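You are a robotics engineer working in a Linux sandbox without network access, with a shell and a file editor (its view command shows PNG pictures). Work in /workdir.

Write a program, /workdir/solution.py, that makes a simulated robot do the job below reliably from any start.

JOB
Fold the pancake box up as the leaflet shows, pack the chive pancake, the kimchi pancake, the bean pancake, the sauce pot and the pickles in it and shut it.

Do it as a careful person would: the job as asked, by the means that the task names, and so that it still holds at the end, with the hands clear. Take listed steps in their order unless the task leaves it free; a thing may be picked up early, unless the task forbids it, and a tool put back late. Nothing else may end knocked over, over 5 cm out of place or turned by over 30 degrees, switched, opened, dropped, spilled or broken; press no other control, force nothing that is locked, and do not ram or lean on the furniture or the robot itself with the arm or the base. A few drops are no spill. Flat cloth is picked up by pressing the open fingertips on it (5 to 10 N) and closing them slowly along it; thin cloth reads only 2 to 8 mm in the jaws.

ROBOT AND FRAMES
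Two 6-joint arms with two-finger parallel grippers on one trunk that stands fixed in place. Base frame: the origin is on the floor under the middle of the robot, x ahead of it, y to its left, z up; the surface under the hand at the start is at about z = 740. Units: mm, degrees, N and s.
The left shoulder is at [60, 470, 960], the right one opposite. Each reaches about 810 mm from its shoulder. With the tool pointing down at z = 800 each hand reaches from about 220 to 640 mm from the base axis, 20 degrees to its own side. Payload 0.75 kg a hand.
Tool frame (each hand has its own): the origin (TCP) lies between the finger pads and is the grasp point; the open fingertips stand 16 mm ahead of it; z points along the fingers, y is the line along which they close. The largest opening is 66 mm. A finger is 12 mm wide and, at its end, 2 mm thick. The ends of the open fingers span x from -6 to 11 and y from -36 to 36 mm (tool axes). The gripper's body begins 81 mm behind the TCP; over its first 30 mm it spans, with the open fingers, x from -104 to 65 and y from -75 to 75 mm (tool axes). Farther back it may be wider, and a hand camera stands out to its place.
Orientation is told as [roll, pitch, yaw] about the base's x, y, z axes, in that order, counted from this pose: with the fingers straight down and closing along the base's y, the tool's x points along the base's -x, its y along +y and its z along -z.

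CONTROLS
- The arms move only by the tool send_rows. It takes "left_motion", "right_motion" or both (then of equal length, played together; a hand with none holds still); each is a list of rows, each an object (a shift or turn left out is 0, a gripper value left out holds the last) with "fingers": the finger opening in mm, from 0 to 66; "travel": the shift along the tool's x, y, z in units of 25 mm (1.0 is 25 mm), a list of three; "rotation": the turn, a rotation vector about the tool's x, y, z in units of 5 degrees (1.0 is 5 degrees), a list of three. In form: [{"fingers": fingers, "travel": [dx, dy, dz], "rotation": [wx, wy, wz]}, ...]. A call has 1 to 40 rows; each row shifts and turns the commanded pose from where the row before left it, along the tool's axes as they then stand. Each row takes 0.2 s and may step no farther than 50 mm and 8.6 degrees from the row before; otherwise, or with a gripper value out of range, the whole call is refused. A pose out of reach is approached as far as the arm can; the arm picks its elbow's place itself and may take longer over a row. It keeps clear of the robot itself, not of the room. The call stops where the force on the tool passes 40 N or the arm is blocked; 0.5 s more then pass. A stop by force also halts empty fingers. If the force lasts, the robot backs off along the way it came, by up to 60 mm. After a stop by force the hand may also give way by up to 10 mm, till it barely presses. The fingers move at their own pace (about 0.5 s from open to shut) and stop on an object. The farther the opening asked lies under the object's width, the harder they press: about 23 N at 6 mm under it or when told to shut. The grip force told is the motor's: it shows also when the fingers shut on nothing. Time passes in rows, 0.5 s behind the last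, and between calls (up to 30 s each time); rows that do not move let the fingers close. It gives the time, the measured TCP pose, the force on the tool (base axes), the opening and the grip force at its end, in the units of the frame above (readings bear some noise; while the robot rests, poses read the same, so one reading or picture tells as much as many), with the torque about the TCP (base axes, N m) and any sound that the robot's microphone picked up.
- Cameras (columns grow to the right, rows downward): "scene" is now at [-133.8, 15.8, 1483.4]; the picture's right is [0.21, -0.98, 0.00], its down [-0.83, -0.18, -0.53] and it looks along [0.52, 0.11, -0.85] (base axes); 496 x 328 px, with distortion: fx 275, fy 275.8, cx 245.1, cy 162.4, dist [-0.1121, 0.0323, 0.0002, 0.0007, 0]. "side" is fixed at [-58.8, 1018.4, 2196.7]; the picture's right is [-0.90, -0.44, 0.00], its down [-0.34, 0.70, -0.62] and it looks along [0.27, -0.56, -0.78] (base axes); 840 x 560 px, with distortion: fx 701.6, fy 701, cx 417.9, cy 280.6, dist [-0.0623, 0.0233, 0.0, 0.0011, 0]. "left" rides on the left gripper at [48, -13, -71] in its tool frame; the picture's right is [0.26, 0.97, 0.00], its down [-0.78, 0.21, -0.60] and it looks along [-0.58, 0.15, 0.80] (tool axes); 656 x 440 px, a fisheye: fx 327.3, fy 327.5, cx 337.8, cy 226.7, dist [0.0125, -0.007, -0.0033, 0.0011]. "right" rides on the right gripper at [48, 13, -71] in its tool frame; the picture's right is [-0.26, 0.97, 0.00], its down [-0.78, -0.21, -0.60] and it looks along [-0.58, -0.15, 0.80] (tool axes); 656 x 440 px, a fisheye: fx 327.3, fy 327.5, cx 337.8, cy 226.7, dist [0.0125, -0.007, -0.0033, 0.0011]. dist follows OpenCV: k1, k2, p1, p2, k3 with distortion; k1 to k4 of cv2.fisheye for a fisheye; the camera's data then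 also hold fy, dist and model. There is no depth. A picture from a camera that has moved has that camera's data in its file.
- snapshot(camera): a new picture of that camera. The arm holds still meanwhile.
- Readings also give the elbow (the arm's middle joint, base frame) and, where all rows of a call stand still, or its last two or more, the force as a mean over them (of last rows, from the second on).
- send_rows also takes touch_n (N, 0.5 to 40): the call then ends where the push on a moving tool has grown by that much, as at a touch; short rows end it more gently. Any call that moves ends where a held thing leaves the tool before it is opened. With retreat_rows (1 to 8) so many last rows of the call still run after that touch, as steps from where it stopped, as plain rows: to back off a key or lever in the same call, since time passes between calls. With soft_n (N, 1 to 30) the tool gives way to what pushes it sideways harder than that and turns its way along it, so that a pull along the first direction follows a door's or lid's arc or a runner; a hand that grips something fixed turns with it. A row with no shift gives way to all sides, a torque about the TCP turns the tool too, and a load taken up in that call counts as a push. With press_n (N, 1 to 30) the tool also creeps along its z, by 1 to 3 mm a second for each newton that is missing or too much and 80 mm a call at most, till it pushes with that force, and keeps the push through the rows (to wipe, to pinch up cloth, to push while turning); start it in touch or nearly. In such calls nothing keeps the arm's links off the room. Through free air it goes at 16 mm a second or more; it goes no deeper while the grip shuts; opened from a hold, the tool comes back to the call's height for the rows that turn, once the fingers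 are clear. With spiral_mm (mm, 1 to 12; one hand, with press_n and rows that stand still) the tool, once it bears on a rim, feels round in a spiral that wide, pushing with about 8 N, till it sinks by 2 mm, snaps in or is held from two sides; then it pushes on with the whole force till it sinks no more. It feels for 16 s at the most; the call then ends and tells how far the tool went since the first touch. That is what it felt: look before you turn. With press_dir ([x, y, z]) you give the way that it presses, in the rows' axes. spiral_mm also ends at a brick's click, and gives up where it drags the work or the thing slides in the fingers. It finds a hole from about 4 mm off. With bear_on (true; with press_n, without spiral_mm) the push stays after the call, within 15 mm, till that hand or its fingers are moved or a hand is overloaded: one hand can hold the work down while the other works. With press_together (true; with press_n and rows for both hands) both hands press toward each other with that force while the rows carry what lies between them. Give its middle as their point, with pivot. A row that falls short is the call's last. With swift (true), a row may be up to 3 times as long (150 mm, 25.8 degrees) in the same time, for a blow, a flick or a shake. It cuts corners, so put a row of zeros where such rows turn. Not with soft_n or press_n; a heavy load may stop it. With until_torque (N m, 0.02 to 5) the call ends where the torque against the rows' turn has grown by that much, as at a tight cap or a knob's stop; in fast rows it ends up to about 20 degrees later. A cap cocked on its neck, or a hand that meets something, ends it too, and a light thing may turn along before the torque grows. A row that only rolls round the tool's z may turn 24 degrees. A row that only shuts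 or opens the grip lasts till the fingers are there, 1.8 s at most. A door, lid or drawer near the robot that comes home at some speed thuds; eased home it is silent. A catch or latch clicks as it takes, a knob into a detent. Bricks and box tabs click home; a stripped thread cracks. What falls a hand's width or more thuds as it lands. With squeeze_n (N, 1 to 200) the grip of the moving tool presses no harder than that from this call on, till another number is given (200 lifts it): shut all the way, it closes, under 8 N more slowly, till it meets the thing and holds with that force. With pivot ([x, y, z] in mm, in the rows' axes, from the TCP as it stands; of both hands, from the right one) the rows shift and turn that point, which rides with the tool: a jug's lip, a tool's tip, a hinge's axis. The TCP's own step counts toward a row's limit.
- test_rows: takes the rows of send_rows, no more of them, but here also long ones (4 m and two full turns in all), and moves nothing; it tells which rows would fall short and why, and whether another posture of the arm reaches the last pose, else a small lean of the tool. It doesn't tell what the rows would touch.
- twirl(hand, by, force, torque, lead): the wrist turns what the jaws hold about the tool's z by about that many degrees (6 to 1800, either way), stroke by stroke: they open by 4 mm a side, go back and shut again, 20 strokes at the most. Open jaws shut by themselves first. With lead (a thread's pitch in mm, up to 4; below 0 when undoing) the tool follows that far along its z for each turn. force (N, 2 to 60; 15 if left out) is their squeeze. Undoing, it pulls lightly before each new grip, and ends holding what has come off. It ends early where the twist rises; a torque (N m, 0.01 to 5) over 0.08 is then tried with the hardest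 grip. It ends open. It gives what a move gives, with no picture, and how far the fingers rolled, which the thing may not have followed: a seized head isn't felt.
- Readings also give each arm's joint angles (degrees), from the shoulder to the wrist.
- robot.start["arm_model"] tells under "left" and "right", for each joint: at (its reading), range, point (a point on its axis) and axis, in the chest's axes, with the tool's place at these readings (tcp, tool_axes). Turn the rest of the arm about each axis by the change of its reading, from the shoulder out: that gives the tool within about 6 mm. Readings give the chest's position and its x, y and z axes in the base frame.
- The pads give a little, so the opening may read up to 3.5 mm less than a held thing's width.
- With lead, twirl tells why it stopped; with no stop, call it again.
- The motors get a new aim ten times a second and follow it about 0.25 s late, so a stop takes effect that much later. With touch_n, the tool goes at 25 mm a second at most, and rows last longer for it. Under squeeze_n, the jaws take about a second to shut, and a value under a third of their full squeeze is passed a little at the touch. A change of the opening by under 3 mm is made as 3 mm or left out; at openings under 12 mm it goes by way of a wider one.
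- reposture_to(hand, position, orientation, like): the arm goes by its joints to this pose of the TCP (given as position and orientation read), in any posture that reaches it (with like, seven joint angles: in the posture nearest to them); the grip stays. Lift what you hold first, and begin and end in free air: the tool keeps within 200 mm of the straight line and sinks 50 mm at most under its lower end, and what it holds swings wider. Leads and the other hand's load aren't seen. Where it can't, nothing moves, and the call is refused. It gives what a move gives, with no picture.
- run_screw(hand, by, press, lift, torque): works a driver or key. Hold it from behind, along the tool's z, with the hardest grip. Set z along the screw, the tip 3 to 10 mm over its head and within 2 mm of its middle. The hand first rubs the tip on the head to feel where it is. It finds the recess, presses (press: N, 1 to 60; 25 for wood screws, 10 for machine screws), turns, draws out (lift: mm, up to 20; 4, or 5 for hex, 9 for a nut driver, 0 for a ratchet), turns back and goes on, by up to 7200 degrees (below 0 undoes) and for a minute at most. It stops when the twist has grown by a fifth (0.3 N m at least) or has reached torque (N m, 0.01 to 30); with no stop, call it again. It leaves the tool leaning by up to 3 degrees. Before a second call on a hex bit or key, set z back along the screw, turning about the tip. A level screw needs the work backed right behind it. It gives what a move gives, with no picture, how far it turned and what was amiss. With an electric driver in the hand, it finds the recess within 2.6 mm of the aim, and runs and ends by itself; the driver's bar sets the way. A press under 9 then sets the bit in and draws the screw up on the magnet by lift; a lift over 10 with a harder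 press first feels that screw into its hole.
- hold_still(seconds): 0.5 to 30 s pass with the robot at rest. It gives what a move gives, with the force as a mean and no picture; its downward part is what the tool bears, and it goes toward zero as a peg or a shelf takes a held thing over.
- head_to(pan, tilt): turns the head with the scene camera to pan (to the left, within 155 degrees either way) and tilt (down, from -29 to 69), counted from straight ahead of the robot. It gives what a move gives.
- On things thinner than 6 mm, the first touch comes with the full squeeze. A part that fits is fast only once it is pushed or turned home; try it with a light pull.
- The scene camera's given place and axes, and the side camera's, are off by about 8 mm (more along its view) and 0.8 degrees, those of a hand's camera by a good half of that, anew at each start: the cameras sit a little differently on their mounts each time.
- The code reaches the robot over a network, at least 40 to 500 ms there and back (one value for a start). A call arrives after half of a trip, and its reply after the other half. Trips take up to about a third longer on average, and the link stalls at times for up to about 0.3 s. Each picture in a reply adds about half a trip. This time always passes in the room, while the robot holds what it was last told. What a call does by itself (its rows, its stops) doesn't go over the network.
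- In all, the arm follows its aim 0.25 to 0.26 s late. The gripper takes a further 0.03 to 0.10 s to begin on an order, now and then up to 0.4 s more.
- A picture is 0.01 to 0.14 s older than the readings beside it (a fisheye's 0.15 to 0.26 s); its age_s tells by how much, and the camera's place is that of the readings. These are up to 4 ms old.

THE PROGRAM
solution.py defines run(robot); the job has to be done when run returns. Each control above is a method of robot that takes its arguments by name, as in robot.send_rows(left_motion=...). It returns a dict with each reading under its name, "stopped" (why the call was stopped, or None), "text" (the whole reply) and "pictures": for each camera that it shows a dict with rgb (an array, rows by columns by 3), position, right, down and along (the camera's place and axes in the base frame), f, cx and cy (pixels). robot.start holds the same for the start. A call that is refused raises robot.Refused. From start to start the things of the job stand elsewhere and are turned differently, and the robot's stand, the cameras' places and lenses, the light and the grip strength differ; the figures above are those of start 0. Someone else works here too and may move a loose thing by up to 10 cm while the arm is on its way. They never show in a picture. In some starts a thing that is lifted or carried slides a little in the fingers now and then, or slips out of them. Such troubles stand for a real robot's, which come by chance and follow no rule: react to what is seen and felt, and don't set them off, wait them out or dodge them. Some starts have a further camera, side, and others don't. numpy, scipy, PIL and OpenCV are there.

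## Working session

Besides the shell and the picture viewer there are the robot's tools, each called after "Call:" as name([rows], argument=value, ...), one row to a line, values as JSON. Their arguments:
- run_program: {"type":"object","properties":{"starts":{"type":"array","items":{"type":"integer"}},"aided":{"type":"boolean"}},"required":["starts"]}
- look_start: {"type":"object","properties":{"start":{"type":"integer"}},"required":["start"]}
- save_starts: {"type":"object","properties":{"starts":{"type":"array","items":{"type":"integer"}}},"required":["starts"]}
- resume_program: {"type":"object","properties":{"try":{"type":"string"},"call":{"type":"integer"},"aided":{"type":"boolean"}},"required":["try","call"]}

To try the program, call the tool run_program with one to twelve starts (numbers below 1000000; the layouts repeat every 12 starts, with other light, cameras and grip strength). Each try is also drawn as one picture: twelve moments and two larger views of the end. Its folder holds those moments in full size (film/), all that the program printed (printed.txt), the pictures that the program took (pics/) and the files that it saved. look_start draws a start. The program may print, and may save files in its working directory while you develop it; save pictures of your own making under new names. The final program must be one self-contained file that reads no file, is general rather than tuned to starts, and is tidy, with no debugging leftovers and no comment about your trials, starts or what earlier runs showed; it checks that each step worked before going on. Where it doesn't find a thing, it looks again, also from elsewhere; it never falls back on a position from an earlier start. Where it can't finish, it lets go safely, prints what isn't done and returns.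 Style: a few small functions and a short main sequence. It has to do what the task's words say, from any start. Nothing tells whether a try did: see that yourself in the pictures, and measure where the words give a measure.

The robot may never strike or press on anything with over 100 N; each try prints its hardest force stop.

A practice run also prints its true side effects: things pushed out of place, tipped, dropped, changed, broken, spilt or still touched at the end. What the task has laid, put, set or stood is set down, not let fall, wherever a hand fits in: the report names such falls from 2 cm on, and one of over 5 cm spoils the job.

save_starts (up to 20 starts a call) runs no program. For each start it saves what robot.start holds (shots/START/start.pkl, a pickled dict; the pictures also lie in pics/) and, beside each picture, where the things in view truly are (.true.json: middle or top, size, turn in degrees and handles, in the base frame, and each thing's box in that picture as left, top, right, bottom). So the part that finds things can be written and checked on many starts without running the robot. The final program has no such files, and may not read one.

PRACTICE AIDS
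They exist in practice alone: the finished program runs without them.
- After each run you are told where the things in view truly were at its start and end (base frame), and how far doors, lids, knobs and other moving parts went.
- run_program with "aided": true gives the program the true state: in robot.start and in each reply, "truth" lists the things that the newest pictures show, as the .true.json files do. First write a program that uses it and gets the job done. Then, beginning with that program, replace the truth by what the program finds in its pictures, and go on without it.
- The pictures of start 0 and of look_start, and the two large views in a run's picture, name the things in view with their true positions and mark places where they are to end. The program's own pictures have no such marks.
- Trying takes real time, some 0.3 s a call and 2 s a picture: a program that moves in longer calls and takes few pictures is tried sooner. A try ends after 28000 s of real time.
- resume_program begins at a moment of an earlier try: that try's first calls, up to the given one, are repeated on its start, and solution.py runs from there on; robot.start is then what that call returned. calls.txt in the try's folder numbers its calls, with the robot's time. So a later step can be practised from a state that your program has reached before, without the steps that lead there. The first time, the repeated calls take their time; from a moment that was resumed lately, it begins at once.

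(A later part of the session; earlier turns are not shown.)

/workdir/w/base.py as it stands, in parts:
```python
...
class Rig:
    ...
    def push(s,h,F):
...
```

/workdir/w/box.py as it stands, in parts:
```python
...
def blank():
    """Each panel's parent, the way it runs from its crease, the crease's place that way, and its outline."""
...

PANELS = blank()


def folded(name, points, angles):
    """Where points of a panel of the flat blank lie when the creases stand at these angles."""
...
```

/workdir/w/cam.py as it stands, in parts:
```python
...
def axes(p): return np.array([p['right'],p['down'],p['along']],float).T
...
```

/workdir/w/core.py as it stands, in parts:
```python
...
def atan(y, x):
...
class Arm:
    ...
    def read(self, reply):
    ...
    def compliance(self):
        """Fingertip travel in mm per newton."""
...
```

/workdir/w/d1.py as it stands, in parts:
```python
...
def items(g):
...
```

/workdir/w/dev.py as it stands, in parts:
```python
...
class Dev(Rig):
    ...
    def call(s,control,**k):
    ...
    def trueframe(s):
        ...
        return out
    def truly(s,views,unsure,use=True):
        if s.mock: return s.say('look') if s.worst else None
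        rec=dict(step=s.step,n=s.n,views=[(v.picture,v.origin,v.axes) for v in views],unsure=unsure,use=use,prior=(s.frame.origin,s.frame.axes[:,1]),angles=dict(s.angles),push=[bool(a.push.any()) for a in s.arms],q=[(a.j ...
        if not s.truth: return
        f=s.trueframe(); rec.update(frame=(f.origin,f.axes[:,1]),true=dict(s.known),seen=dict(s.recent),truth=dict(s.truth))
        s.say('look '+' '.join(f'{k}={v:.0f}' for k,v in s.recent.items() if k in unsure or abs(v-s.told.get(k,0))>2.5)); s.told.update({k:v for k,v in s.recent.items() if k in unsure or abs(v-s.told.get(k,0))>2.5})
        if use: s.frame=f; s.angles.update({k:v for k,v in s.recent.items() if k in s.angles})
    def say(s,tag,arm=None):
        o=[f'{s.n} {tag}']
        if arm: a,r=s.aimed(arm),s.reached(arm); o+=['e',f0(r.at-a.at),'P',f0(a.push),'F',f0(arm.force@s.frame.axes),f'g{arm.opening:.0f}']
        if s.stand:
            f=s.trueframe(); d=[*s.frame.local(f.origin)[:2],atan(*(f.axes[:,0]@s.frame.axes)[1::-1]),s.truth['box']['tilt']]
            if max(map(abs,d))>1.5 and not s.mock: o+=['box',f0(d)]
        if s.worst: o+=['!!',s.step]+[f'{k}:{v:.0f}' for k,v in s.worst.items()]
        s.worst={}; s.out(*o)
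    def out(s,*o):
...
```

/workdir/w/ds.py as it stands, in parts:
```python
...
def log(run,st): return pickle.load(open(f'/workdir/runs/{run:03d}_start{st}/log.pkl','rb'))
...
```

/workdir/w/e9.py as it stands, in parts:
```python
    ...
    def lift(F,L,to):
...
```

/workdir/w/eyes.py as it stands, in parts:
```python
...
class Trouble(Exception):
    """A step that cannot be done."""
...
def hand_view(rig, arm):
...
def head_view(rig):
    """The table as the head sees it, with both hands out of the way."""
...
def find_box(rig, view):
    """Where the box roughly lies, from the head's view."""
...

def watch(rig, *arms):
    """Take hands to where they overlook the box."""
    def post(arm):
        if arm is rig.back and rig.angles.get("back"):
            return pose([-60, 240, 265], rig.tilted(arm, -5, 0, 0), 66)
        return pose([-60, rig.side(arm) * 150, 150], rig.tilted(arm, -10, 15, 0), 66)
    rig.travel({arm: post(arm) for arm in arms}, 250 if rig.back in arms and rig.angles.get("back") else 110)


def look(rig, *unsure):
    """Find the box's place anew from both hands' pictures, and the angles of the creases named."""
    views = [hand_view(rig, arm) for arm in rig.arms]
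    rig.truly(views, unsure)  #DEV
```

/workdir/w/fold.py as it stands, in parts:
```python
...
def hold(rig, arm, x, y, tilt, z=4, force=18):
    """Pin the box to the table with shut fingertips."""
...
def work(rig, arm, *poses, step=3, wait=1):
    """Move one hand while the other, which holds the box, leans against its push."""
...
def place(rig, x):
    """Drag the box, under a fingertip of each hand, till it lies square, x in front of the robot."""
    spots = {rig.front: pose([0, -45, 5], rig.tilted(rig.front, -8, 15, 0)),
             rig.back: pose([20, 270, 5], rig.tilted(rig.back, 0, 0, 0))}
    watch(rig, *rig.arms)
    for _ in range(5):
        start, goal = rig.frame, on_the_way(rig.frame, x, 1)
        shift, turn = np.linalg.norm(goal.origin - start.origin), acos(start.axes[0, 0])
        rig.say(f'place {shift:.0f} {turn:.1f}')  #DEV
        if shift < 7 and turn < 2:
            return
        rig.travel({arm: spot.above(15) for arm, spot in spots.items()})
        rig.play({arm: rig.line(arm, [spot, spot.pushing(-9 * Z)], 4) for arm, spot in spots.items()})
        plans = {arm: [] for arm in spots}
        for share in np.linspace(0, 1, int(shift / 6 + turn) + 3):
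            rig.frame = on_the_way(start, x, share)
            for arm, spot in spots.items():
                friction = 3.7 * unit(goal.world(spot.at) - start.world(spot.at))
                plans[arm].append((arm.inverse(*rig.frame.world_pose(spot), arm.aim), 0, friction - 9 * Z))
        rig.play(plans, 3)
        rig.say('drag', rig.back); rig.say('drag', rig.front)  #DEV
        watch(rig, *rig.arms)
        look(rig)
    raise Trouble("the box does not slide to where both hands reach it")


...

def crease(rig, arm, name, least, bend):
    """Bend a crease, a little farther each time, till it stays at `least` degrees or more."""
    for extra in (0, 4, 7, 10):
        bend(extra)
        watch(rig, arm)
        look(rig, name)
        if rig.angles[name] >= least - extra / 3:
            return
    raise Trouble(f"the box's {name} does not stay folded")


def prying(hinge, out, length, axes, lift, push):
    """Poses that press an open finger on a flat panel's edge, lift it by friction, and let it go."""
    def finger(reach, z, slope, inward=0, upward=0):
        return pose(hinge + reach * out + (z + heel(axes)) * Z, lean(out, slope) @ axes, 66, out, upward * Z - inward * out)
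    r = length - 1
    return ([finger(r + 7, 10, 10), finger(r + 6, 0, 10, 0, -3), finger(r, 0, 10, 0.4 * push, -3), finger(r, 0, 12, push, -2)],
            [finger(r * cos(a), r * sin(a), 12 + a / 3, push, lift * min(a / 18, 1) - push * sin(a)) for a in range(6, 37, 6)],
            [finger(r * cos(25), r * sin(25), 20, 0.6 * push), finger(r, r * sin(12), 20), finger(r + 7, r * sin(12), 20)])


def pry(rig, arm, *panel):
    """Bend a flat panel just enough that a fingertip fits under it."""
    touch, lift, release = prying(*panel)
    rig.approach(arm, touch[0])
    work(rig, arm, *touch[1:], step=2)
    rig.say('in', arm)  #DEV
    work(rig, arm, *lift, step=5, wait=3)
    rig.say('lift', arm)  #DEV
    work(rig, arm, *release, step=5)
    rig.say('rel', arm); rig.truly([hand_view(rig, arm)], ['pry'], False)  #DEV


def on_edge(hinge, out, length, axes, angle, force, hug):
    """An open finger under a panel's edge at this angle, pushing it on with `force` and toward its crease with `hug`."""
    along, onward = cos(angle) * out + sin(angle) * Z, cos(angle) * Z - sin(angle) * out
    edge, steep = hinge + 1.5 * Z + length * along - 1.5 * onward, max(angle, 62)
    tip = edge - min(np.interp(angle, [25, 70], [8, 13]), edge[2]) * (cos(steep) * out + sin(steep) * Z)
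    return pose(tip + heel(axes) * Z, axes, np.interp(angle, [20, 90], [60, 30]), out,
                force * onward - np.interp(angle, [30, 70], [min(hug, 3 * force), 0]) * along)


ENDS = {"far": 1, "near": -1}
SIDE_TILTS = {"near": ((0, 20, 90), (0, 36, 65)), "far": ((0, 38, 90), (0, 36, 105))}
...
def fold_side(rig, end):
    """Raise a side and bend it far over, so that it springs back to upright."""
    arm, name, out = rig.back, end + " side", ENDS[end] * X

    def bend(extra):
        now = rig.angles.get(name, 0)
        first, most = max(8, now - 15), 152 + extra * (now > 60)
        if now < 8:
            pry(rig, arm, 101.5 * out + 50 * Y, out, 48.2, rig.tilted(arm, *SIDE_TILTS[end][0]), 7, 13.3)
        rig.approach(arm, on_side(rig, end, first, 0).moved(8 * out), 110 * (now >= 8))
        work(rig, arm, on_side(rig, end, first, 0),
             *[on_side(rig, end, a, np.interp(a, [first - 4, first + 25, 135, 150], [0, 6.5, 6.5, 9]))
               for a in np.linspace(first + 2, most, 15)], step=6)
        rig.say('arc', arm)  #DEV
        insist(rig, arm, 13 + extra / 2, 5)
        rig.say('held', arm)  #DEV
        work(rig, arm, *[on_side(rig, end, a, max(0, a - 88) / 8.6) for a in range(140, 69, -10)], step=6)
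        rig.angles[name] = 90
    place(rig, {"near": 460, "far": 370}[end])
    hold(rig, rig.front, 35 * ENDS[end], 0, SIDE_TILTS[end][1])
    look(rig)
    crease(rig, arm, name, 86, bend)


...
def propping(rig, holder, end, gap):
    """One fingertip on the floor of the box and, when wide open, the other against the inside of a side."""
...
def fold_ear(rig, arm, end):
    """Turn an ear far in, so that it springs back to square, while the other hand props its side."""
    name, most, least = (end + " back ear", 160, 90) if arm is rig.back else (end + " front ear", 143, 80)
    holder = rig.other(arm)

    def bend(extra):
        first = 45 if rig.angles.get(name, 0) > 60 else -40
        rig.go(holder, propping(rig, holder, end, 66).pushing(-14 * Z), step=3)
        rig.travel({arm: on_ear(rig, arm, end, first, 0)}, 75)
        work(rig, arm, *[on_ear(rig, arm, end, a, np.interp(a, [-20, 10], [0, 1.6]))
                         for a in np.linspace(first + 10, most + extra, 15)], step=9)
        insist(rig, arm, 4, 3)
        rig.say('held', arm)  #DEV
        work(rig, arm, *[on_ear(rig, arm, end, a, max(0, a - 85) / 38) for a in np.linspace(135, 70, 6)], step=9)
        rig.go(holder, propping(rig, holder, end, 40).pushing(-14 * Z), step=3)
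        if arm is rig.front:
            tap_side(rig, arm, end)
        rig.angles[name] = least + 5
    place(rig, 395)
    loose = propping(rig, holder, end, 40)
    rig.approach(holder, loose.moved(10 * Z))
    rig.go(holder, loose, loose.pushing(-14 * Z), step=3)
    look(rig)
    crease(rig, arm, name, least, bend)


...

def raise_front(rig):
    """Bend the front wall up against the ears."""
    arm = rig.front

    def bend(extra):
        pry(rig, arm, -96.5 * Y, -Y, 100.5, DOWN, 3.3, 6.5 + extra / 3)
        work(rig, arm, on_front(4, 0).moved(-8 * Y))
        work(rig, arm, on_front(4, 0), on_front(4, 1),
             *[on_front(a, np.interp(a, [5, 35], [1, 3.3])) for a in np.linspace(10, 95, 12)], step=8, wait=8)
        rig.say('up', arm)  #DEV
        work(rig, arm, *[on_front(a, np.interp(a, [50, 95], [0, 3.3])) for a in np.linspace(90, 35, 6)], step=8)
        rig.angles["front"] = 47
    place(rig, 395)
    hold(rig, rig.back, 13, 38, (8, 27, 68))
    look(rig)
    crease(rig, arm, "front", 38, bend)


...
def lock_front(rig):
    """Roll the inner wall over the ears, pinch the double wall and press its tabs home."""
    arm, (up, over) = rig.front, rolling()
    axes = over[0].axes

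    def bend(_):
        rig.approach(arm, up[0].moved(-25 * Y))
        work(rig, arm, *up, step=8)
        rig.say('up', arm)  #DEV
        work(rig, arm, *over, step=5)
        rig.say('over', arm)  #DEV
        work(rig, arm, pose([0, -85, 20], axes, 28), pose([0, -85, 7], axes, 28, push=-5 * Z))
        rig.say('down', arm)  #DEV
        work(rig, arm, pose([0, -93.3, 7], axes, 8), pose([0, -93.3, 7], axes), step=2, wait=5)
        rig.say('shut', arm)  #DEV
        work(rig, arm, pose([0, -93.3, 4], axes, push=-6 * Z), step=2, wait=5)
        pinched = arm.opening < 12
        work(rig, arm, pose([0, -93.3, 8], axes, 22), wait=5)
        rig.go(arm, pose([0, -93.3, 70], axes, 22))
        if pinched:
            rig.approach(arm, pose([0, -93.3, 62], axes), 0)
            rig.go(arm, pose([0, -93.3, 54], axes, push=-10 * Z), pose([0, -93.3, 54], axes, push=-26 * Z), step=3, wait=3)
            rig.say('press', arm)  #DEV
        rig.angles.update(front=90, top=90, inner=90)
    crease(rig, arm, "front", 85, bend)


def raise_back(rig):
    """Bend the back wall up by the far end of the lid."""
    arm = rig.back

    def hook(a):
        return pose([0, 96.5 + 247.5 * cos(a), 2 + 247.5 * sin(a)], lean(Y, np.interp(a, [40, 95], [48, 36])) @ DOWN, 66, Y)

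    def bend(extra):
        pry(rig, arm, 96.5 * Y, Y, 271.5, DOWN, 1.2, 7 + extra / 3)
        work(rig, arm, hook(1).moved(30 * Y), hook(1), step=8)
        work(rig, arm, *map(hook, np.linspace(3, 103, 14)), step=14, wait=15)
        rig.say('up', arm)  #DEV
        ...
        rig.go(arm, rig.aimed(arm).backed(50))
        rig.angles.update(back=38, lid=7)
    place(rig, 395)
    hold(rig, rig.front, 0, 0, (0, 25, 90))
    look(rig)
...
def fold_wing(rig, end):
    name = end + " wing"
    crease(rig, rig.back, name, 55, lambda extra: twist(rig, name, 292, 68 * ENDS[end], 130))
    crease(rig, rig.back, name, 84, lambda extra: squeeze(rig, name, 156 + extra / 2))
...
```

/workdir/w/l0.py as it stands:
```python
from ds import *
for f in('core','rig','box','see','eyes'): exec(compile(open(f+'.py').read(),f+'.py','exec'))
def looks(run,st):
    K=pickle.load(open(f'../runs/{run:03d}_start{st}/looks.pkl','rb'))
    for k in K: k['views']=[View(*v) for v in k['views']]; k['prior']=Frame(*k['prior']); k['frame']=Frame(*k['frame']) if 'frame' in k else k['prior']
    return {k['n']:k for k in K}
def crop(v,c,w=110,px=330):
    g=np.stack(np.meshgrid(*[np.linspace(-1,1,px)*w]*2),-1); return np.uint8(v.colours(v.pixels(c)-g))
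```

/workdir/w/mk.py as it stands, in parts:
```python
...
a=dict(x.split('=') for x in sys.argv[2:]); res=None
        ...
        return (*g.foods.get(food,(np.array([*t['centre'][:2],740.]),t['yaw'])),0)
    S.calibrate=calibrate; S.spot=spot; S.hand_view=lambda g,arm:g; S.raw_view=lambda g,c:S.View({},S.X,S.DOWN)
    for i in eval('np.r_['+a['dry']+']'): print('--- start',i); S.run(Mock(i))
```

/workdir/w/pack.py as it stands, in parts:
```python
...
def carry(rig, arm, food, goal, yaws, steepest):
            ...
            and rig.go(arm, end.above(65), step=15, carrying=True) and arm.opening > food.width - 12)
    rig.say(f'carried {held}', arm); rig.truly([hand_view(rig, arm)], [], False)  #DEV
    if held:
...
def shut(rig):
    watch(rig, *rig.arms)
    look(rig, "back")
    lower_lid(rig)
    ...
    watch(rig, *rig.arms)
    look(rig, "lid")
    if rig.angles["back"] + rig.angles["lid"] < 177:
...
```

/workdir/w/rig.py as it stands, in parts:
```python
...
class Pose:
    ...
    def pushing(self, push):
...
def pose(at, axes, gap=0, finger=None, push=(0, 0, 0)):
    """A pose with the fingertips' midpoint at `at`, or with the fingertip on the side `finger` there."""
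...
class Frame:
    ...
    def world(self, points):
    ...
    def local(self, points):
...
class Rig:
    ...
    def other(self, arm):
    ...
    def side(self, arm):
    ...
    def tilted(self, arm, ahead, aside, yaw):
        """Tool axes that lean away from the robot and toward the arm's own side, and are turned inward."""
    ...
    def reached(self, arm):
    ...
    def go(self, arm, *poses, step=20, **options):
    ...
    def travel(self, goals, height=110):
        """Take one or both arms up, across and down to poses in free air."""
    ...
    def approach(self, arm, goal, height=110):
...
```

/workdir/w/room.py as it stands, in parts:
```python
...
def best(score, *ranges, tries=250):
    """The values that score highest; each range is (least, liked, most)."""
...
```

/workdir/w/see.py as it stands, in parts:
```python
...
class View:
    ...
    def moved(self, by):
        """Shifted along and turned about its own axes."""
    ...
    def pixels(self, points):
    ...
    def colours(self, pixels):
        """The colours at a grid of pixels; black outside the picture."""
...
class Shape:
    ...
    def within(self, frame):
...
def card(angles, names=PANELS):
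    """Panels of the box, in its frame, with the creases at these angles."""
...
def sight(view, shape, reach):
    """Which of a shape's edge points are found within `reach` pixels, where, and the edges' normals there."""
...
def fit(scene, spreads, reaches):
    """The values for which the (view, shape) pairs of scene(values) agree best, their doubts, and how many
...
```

View /workdir/w/a.png

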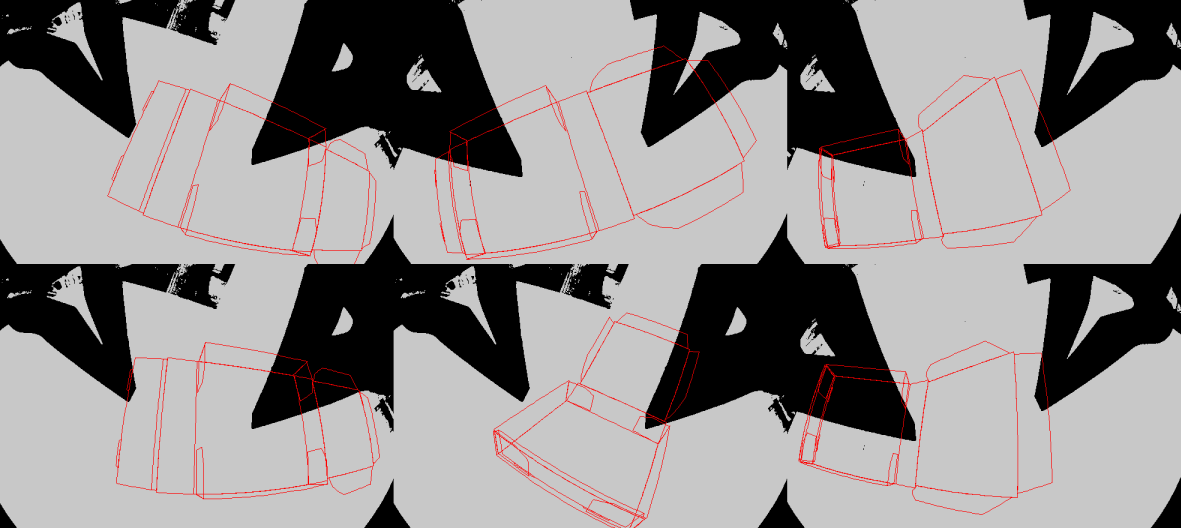

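```bash
cd /workdir/w; python3 - <<'E'
s=open('eyes.py').read()
s=s[:s.index("def watch(")]+'''def watch(rig, *arms):
    """Take hands to where they overlook the box."""
    def post(arm):
        if arm is rig.back and "back" in rig.angles:
            return pose([-35, 200, 280], rig.tilted(arm, 14, -6, 15), 66)
        return pose([-35, rig.side(arm) * 135, 170], rig.tilted(arm, 16, 10, 15), 66)
    rig.travel({arm: post(arm) for arm in arms}, 250 if rig.back in arms and "back" in rig.angles else 110)


def refit(rig, views):
    """Fit the box's place and its loose creases to its outline. Tells how many edge points agree."""
    loose = [name for name in rig.angles if name in LID_PARTS or "inner" not in rig.angles]

    def state(by):
        return rig.frame.moved(by), {**rig.angles, **{name: rig.angles[name] + a for name, a in zip(loose, by[3:])}}

    def scene(by):
        frame, angles = state(by)
        shape = card(angles).within(frame)
        return [(view, shape) for view in views]
    by, _, agreeing = fit(scene, [8, 8, 2] + [6] * len(loose), [25, 14, 7, 4, 3])
    rig.frame, rig.angles = state(by)
    return sum(agreeing)


def flutes(view, frame, angles, ear):
    """How clearly the corrugation shows where an ear's upper edge would be."""
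    corners = np.array(PANELS[ear][3])
    ys = np.linspace(abs(corners[4, 1]) + 8, abs(corners[2, 1]), 100)
    edge = np.c_[np.interp(ys, abs(corners[:1:-1, 1]), corners[:1:-1, 0]), np.sign(corners[0, 1]) * ys, np.full(100, 1.5)]
    light = np.log(view.colours(view.pixels(frame.world(folded(ear, edge, angles))[None]))[..., 0] + 30)
    return abs(np.mean(np.clip(light - cv2.blur(light, (15, 1)), -0.15, 0.15) * np.exp(2j * np.pi * ys / 7.5)))


def sweep(rig, views, name):
    """Try a crease at all its angles, with the crease that carries it, and keep what agrees best."""
    parent, now = PANELS[name][0], rig.angles.setdefault(name, 0)

    def outline(angles):
        shape = card(angles).within(rig.frame)
        found = sum(len(np.unique(sight(view, shape, 3)[1] // 7, axis=0)) for view in views)
        return found - abs(angles[name] - now) / 15

    def ribs(angles):
        return sum(flutes(view, rig.frame, angles, name) for view in views)
    if name.endswith(" ear"):
        trials = [{name: a, parent: rig.angles[parent] + b} for a in range(-40, 125) for b in (-1.5, 0, 1.5)]
    elif name == "lid":
        trials = [{name: total - b, parent: b} for b in range(0, 91, 10) for total in range(b - 10, 3 * b + 40, 2) if total < b + 96]
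    else:
        trials = [{name: a} for a in range(0, 125, 2)]
    rig.angles = max(({**rig.angles, **trial} for trial in trials), key=ribs if name.endswith(" ear") else outline)


def examine(rig, views, unsure):
    agreeing = refit(rig, views)
    for name in unsure:
        sweep(rig, views, name)
        agreeing = refit(rig, views)
    return agreeing


def look(rig, *unsure):
    """Find the box's place anew with the free hands' cameras, and the angles of the creases named."""
    for _ in range(3):
        views = [hand_view(rig, arm) for arm in rig.arms if not arm.push.any()]
        rig.before()  #DEV
        agreeing = examine(rig, views, unsure)
        agreeing = rig.truly(views, unsure, agreeing)  #DEV
        if agreeing > 25 * len(views):
            return
        rig.frame = find_box(rig, head_view(rig))
        watch(rig, *rig.arms)
    raise Trouble("the box does not look as it should")
'''
open('eyes.py','w').write(s)
s=open('box.py').read()
s=s.replace("PANELS = blank()\n",'PANELS = blank()\nLID_PARTS = ("back", "lid", "far wing", "near wing", "flap")\n')
open('box.py','w').write(s)

s=open('dev.py').read()
i=s.index("    def truly("); j=s.index("    def say(")
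s=s[:i]+'''    def before(s): s.prior=(s.frame.origin,s.frame.axes[:,1]),dict(s.angles)
    def truly(s,views,unsure,agree=None):
        if s.mock: s.say('look') if s.worst else None; return 999
        if agree is None: s.before()
        rec=dict(step=s.step,n=s.n,views=[(v.picture,v.origin,v.axes) for v in views],unsure=unsure,agree=agree,prior=s.prior[0],angles=s.prior[1],got=((s.frame.origin,s.frame.axes[:,1]),dict(s.angles)),q=[(a.joints+a.offsets,a.opening) for a in s.arms]); s.looks.append(rec)
        if agree is None: return
        seen=s.recent if s.truth else {}
        s.say(f'look[{agree}] '+' '.join(f'{k}={v:.0f}'+(f'/{seen[k]:.0f}' if k in seen else '') for k,v in s.angles.items() if k in unsure or k=='back' and 'lid' in unsure or k not in('top','inner') and abs(v-seen.get(k,v))>4))
        if not s.truth: return agree
        f=s.trueframe(); rec.update(frame=(f.origin,f.axes[:,1]),true=dict(s.known),seen=dict(s.recent),truth=dict(s.truth))
        if np.linalg.norm(f.origin-s.frame.origin)>5: s.frame=f; s.out('  RESCUE frame')
        for k in unsure:
            if k!='lid' and abs(seen.get(k,s.angles[k])-s.angles[k])>6: s.angles[k]=seen[k]; s.out('  RESCUE',k)
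        return 999
'''+s[j:]
open('dev.py','w').write(s)
s=open('mk.py').read()
s=s.replace("S.calibrate=calibrate;","S.examine=lambda *a:99; S.calibrate=calibrate;")
open('mk.py','w').write(s)

s=open('fold.py').read()
i=s.index("def crease("); j=s.index("def prying(")
s=s[:i]+'''def crease(rig, arm, name, least, pin, bend):
    """Pin the box and bend a crease, a little farther each time, till it stays at `least` degrees or more."""
    holder = rig.other(arm)
    for extra in (0, 4, 7, 9, 10):
        if not holder.push.any():
            pin(rig)
            look(rig)
        if holder.push.any():
            bend(extra)
            watch(rig, arm)
            look(rig, *dict.fromkeys(["lid"] * (name in LID_PARTS) + [name] * (name != "back")))
            if rig.angles[name] >= least - extra / 3:
                return
    raise Trouble(f"the box's {name} does not stay folded")


'''+s[j:]
i=s.index("    touch, lift, release = prying"); j=s.index("def on_edge(")
s=s[:i]+'''    touch, lift, release = prying(*panel)
    rig.approach(arm, touch[0])
    for _ in range(3):
        work(rig, arm, *touch[1:], step=2)
        rig.say('in', arm)  #DEV
        work(rig, arm, *lift, step=5, wait=3)
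        rig.say('lift', arm)  #DEV
        slipped = (rig.reached(arm).at - lift[-1].at) @ lift[-1].push > 0.45 * arm.push @ arm.compliance() @ arm.push
        rig.say(f'slip {(rig.reached(arm).at - lift[-1].at) @ lift[-1].push / (arm.push @ arm.compliance() @ arm.push):.2f}')  #DEV
        work(rig, arm, *release, step=5)
        if not slipped:
            return


'''+s[j:]
s=s.replace("7, 13.3)","7, 17)").replace("3.3, 6.5 + extra / 3)","3.3, 9 + extra / 4)")
s=s.replace('''    place(rig, {"near": 460, "far": 370}[end])
    hold(rig, rig.front, 35 * ENDS[end], 0, SIDE_TILTS[end][1])
    look(rig)
    crease(rig, arm, name, 86, bend)''','''
    def pin(_):
        place(rig, {"near": 460, "far": 370}[end])
        hold(rig, rig.front, 35 * ENDS[end], 0, SIDE_TILTS[end][1], force=23)
    watch(rig, *rig.arms)
    crease(rig, arm, name, 86, pin, bend)''')
s=s.replace("        rig.angles[name] = 90\n",'        rig.angles.update({name: 88, end + " front ear": -18, end + " back ear": -18})\n')
s=s.replace('''    place(rig, 395)
    loose = propping(rig, holder, end, 40)
    rig.approach(holder, loose.moved(10 * Z))
    rig.go(holder, loose, loose.pushing(-14 * Z), step=3)
    look(rig)
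    crease(rig, arm, name, least, bend)''','''
    def pin(_):
        place(rig, 395)
        loose = propping(rig, holder, end, 40)
        rig.approach(holder, loose.moved(10 * Z))
        rig.go(holder, loose, loose.pushing(-14 * Z), step=3)
    watch(rig, *rig.arms)
    crease(rig, arm, name, least, pin, bend)''')
s=s.replace('''    place(rig, 395)
    hold(rig, rig.back, 13, 38, (8, 27, 68))
    look(rig)
    crease(rig, arm, "front", 38, bend)''','''    watch(rig, *rig.arms)
    crease(rig, arm, "front", 38, pin_for_front, bend)''')
s=s.replace("def raise_front(rig):",'''def pin_for_front(rig):
    place(rig, 395)
    hold(rig, rig.back, 13, 38, (8, 27, 68))


def raise_front(rig):''')
s=s.replace('"front", 85, bend)','"front", 80, pin_for_front, bend)')
s=s.replace('''    place(rig, 395)
    hold(rig, rig.front, 0, 0, (0, 25, 90))
    look(rig)
    crease(rig, arm, "back", 25, bend)''','''    watch(rig, *rig.arms)
    place(rig, 395)
    crease(rig, arm, "back", 20, pin_for_lid, bend)''')
s=s.replace("def raise_back(rig):",'''def pin_for_lid(rig):
    hold(rig, rig.front, 0, 0, (0, 25, 90))


def raise_back(rig):''')
s=s.replace(", lambda extra:",", pin_for_lid, lambda extra:").replace("back=38, lid=7","back=33, lid=12")
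s=s.replace("""    watch(rig, *rig.arms)
    for _ in range(5):
        start, goal""","""    for _ in range(5):
        start, goal""").replace("shift < 7 and","shift < 9 and").replace("friction = 3.7","friction = 4")
open('fold.py','w').write(s)
s=open('pack.py').read()
s=s.replace('look(rig, "back")','look(rig, "lid")').replace("[], False)","[])").replace('rig.angles.get("back")','"back" in rig.angles')
s=s.replace("""    watch(rig, *rig.arms)
    look(rig, "lid")
    if rig.angles["back"] +""","""    watch(rig, *rig.arms)
    look(rig, "lid")
    rig.call("snapshot", camera="scene")  #DEV
    if rig.angles["back"] +""")
open('pack.py','w').write(s)
E
cat > l3.py <<'E'
from l0 import *
class G: pass
for run,st in eval(sys.argv[1]):
  for n,k in looks(run,st).items():
    if k['unsure']==['pry'] or k['unsure']==[] or len(sys.argv)>2 and not eval(sys.argv[2]): continue
    g=G(); g.frame,g.angles=k['prior'],dict(k['angles']); V=[v for v,p in zip(k['views'],k.get('push',[0,0])) if not p]; t=time.time(); U=k['unsure']
    if run==44 and n>380: U=['lid']
    c=examine(g,V,U); f=k['frame']; e=np.r_[f.local(g.frame.origin)[:2],atan(*(g.frame.axes[:,0]@f.axes)[1::-1])]; seen=k.get('seen',{})
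    print(st,n,c,e,' '.join(f'{m}={v:.0f}/{seen.get(m,np.nan):.0f}' for m,v in g.angles.items() if m in U or m=='back' or m not in('top','inner') and abs(v-seen.get(m,v))>3),f'{time.time()-t:.0f}s')
E
python3 l3.py "[(44,0)]" "k['unsure']"; sh dry.sh steps.py dry=0
```

```text
0 118 71 [-0.  -1.1  0. ] near side=90/0 1s
0 138 76 [ 0.  -0.9 -0.2] near side=116/87 1s
0 185 82 [ 0.2 -0.9 -0.3] far side=88/87 1s
0 212 79 [-0.2 -0.5 -0.2] far side=85/75 far back ear=96/93 0s
0 233 90 [ 0.1 -0.7 -0.1] near side=85/76 near back ear=93/90 0s
0 257 64 [-0.2 -0.8 -0.4] far side=77/88 far front ear=86/83 0s
0 279 63 [ 0.  -0.3 -0.3] near front ear=78/76 0s
0 293 65 [-0.2 -0.8  0. ] near front ear=82/80 0s
0 327 79 [-0.7 -0.4  0.1] front=1/0 1s
0 343 79 [-0.5 -0.3  0.1] near front ear=80/88 front=48/nan 1s
0 364 62 [-3.9  0.4 -0. ] near side=75/89 far side=85/90 far front ear=83/90 front=90/90 1s
0 391 68 [-1.4 -0.6  0.2] back=29/29 lid=19/nan 7s
0 404 74 [-1.5 -0.9 -0.1] back=9/nan lid=13/nan 7s
--- start 0
35 carried True !! clear Bleaf:-8
59 arc !! nside Bplat:43 hands:25
81 arc !! fside Bq2:3
186 look !! back hands:17
202 grip !! fwing Breach:5 Bleaf:7
203 twist !! fwing Bleaf:7 Bcard:5
208 look !! fwing Bcard:5
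214 squeeze !! fwing Bcard:2
218 look !! fwing Bcard:2
223 twist !! nwing Bcard:5
228 look !! nwing Bcard:5
234 squeeze !! nwing Bcard:6
238 look !! nwing Bcard:8
243 twist !! flap Bcard:2
248 look !! flap Bcard:2
270 look !! kimchi Freach:8
316 carried True !! sauce Breach:-6
335 carried True !! pickles Breach:11
358 fork !! shut hands:20
360 push !! shut hands:24
366 look !! shut Freach:-5
367 == shut t=1644
```

```bash
cd /workdir/w; python3 - <<'E'
s=open('eyes.py').read()
s=s.replace("[-35, 200, 280]","[-35, 210, 280]")
s=s.replace('''    if name.endswith(" ear"):
        trials =''','''    if parent not in ("base", "back"):
        sweep(rig, views, parent)
    if name.endswith(" ear"):
        trials =''').replace('elif name == "lid":','elif name in ("back", "lid"):').replace("{name: total - b, parent: b}",'{"back": b, "lid": total - b}')
s=s.replace('''else outline)
''','''else outline)
    return refit(rig, views)
''').replace('''        sweep(rig, views, name)
        agreeing = refit(rig, views)
''','''        agreeing = sweep(rig, views, name)
''')
open('eyes.py','w').write(s)
s=open('fold.py').read()
s=s.replace('''look(rig, *dict.fromkeys(["lid"] * (name in LID_PARTS) + [name] * (name != "back")))''',"look(rig, name)")
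s=s.replace("rig.angles.update(front=90, top=90, inner=90)",'rig.angles = dict.fromkeys([*rig.angles, "top", "inner"], 89.5)')
open('fold.py','w').write(s)
E
python3 l3.py "[(44,0)]" "k['unsure'] and n>200"; python3 mk.py steps.py
```

```text
0 212 93 [-0.2 -0.5 -0.2] far side=72/75 far back ear=92/93 1s
0 233 90 [ 0.  -0.7 -0.1] near side=84/76 near back ear=93/90 1s
0 257 78 [-0.1 -0.8 -0.4] far front ear=86/83 2s
0 279 63 [ 0.  -0.3 -0.3] near front ear=78/76 2s
0 293 65 [-0.2 -0.8 -0. ] near front ear=82/80 1s
0 327 79 [-0.7 -0.4  0.1] front=1/0 1s
0 343 79 [-0.5 -0.3  0.1] near front ear=80/88 front=48/nan 1s
0 364 62 [-3.9  0.4 -0. ] near side=75/89 far side=85/90 far front ear=83/90 front=90/90 1s
0 391 68 [-1.4 -0.6  0.2] back=29/29 lid=19/nan 7s
0 404 74 [-1.5 -0.9 -0.1] back=9/nan lid=13/nan 7s
```

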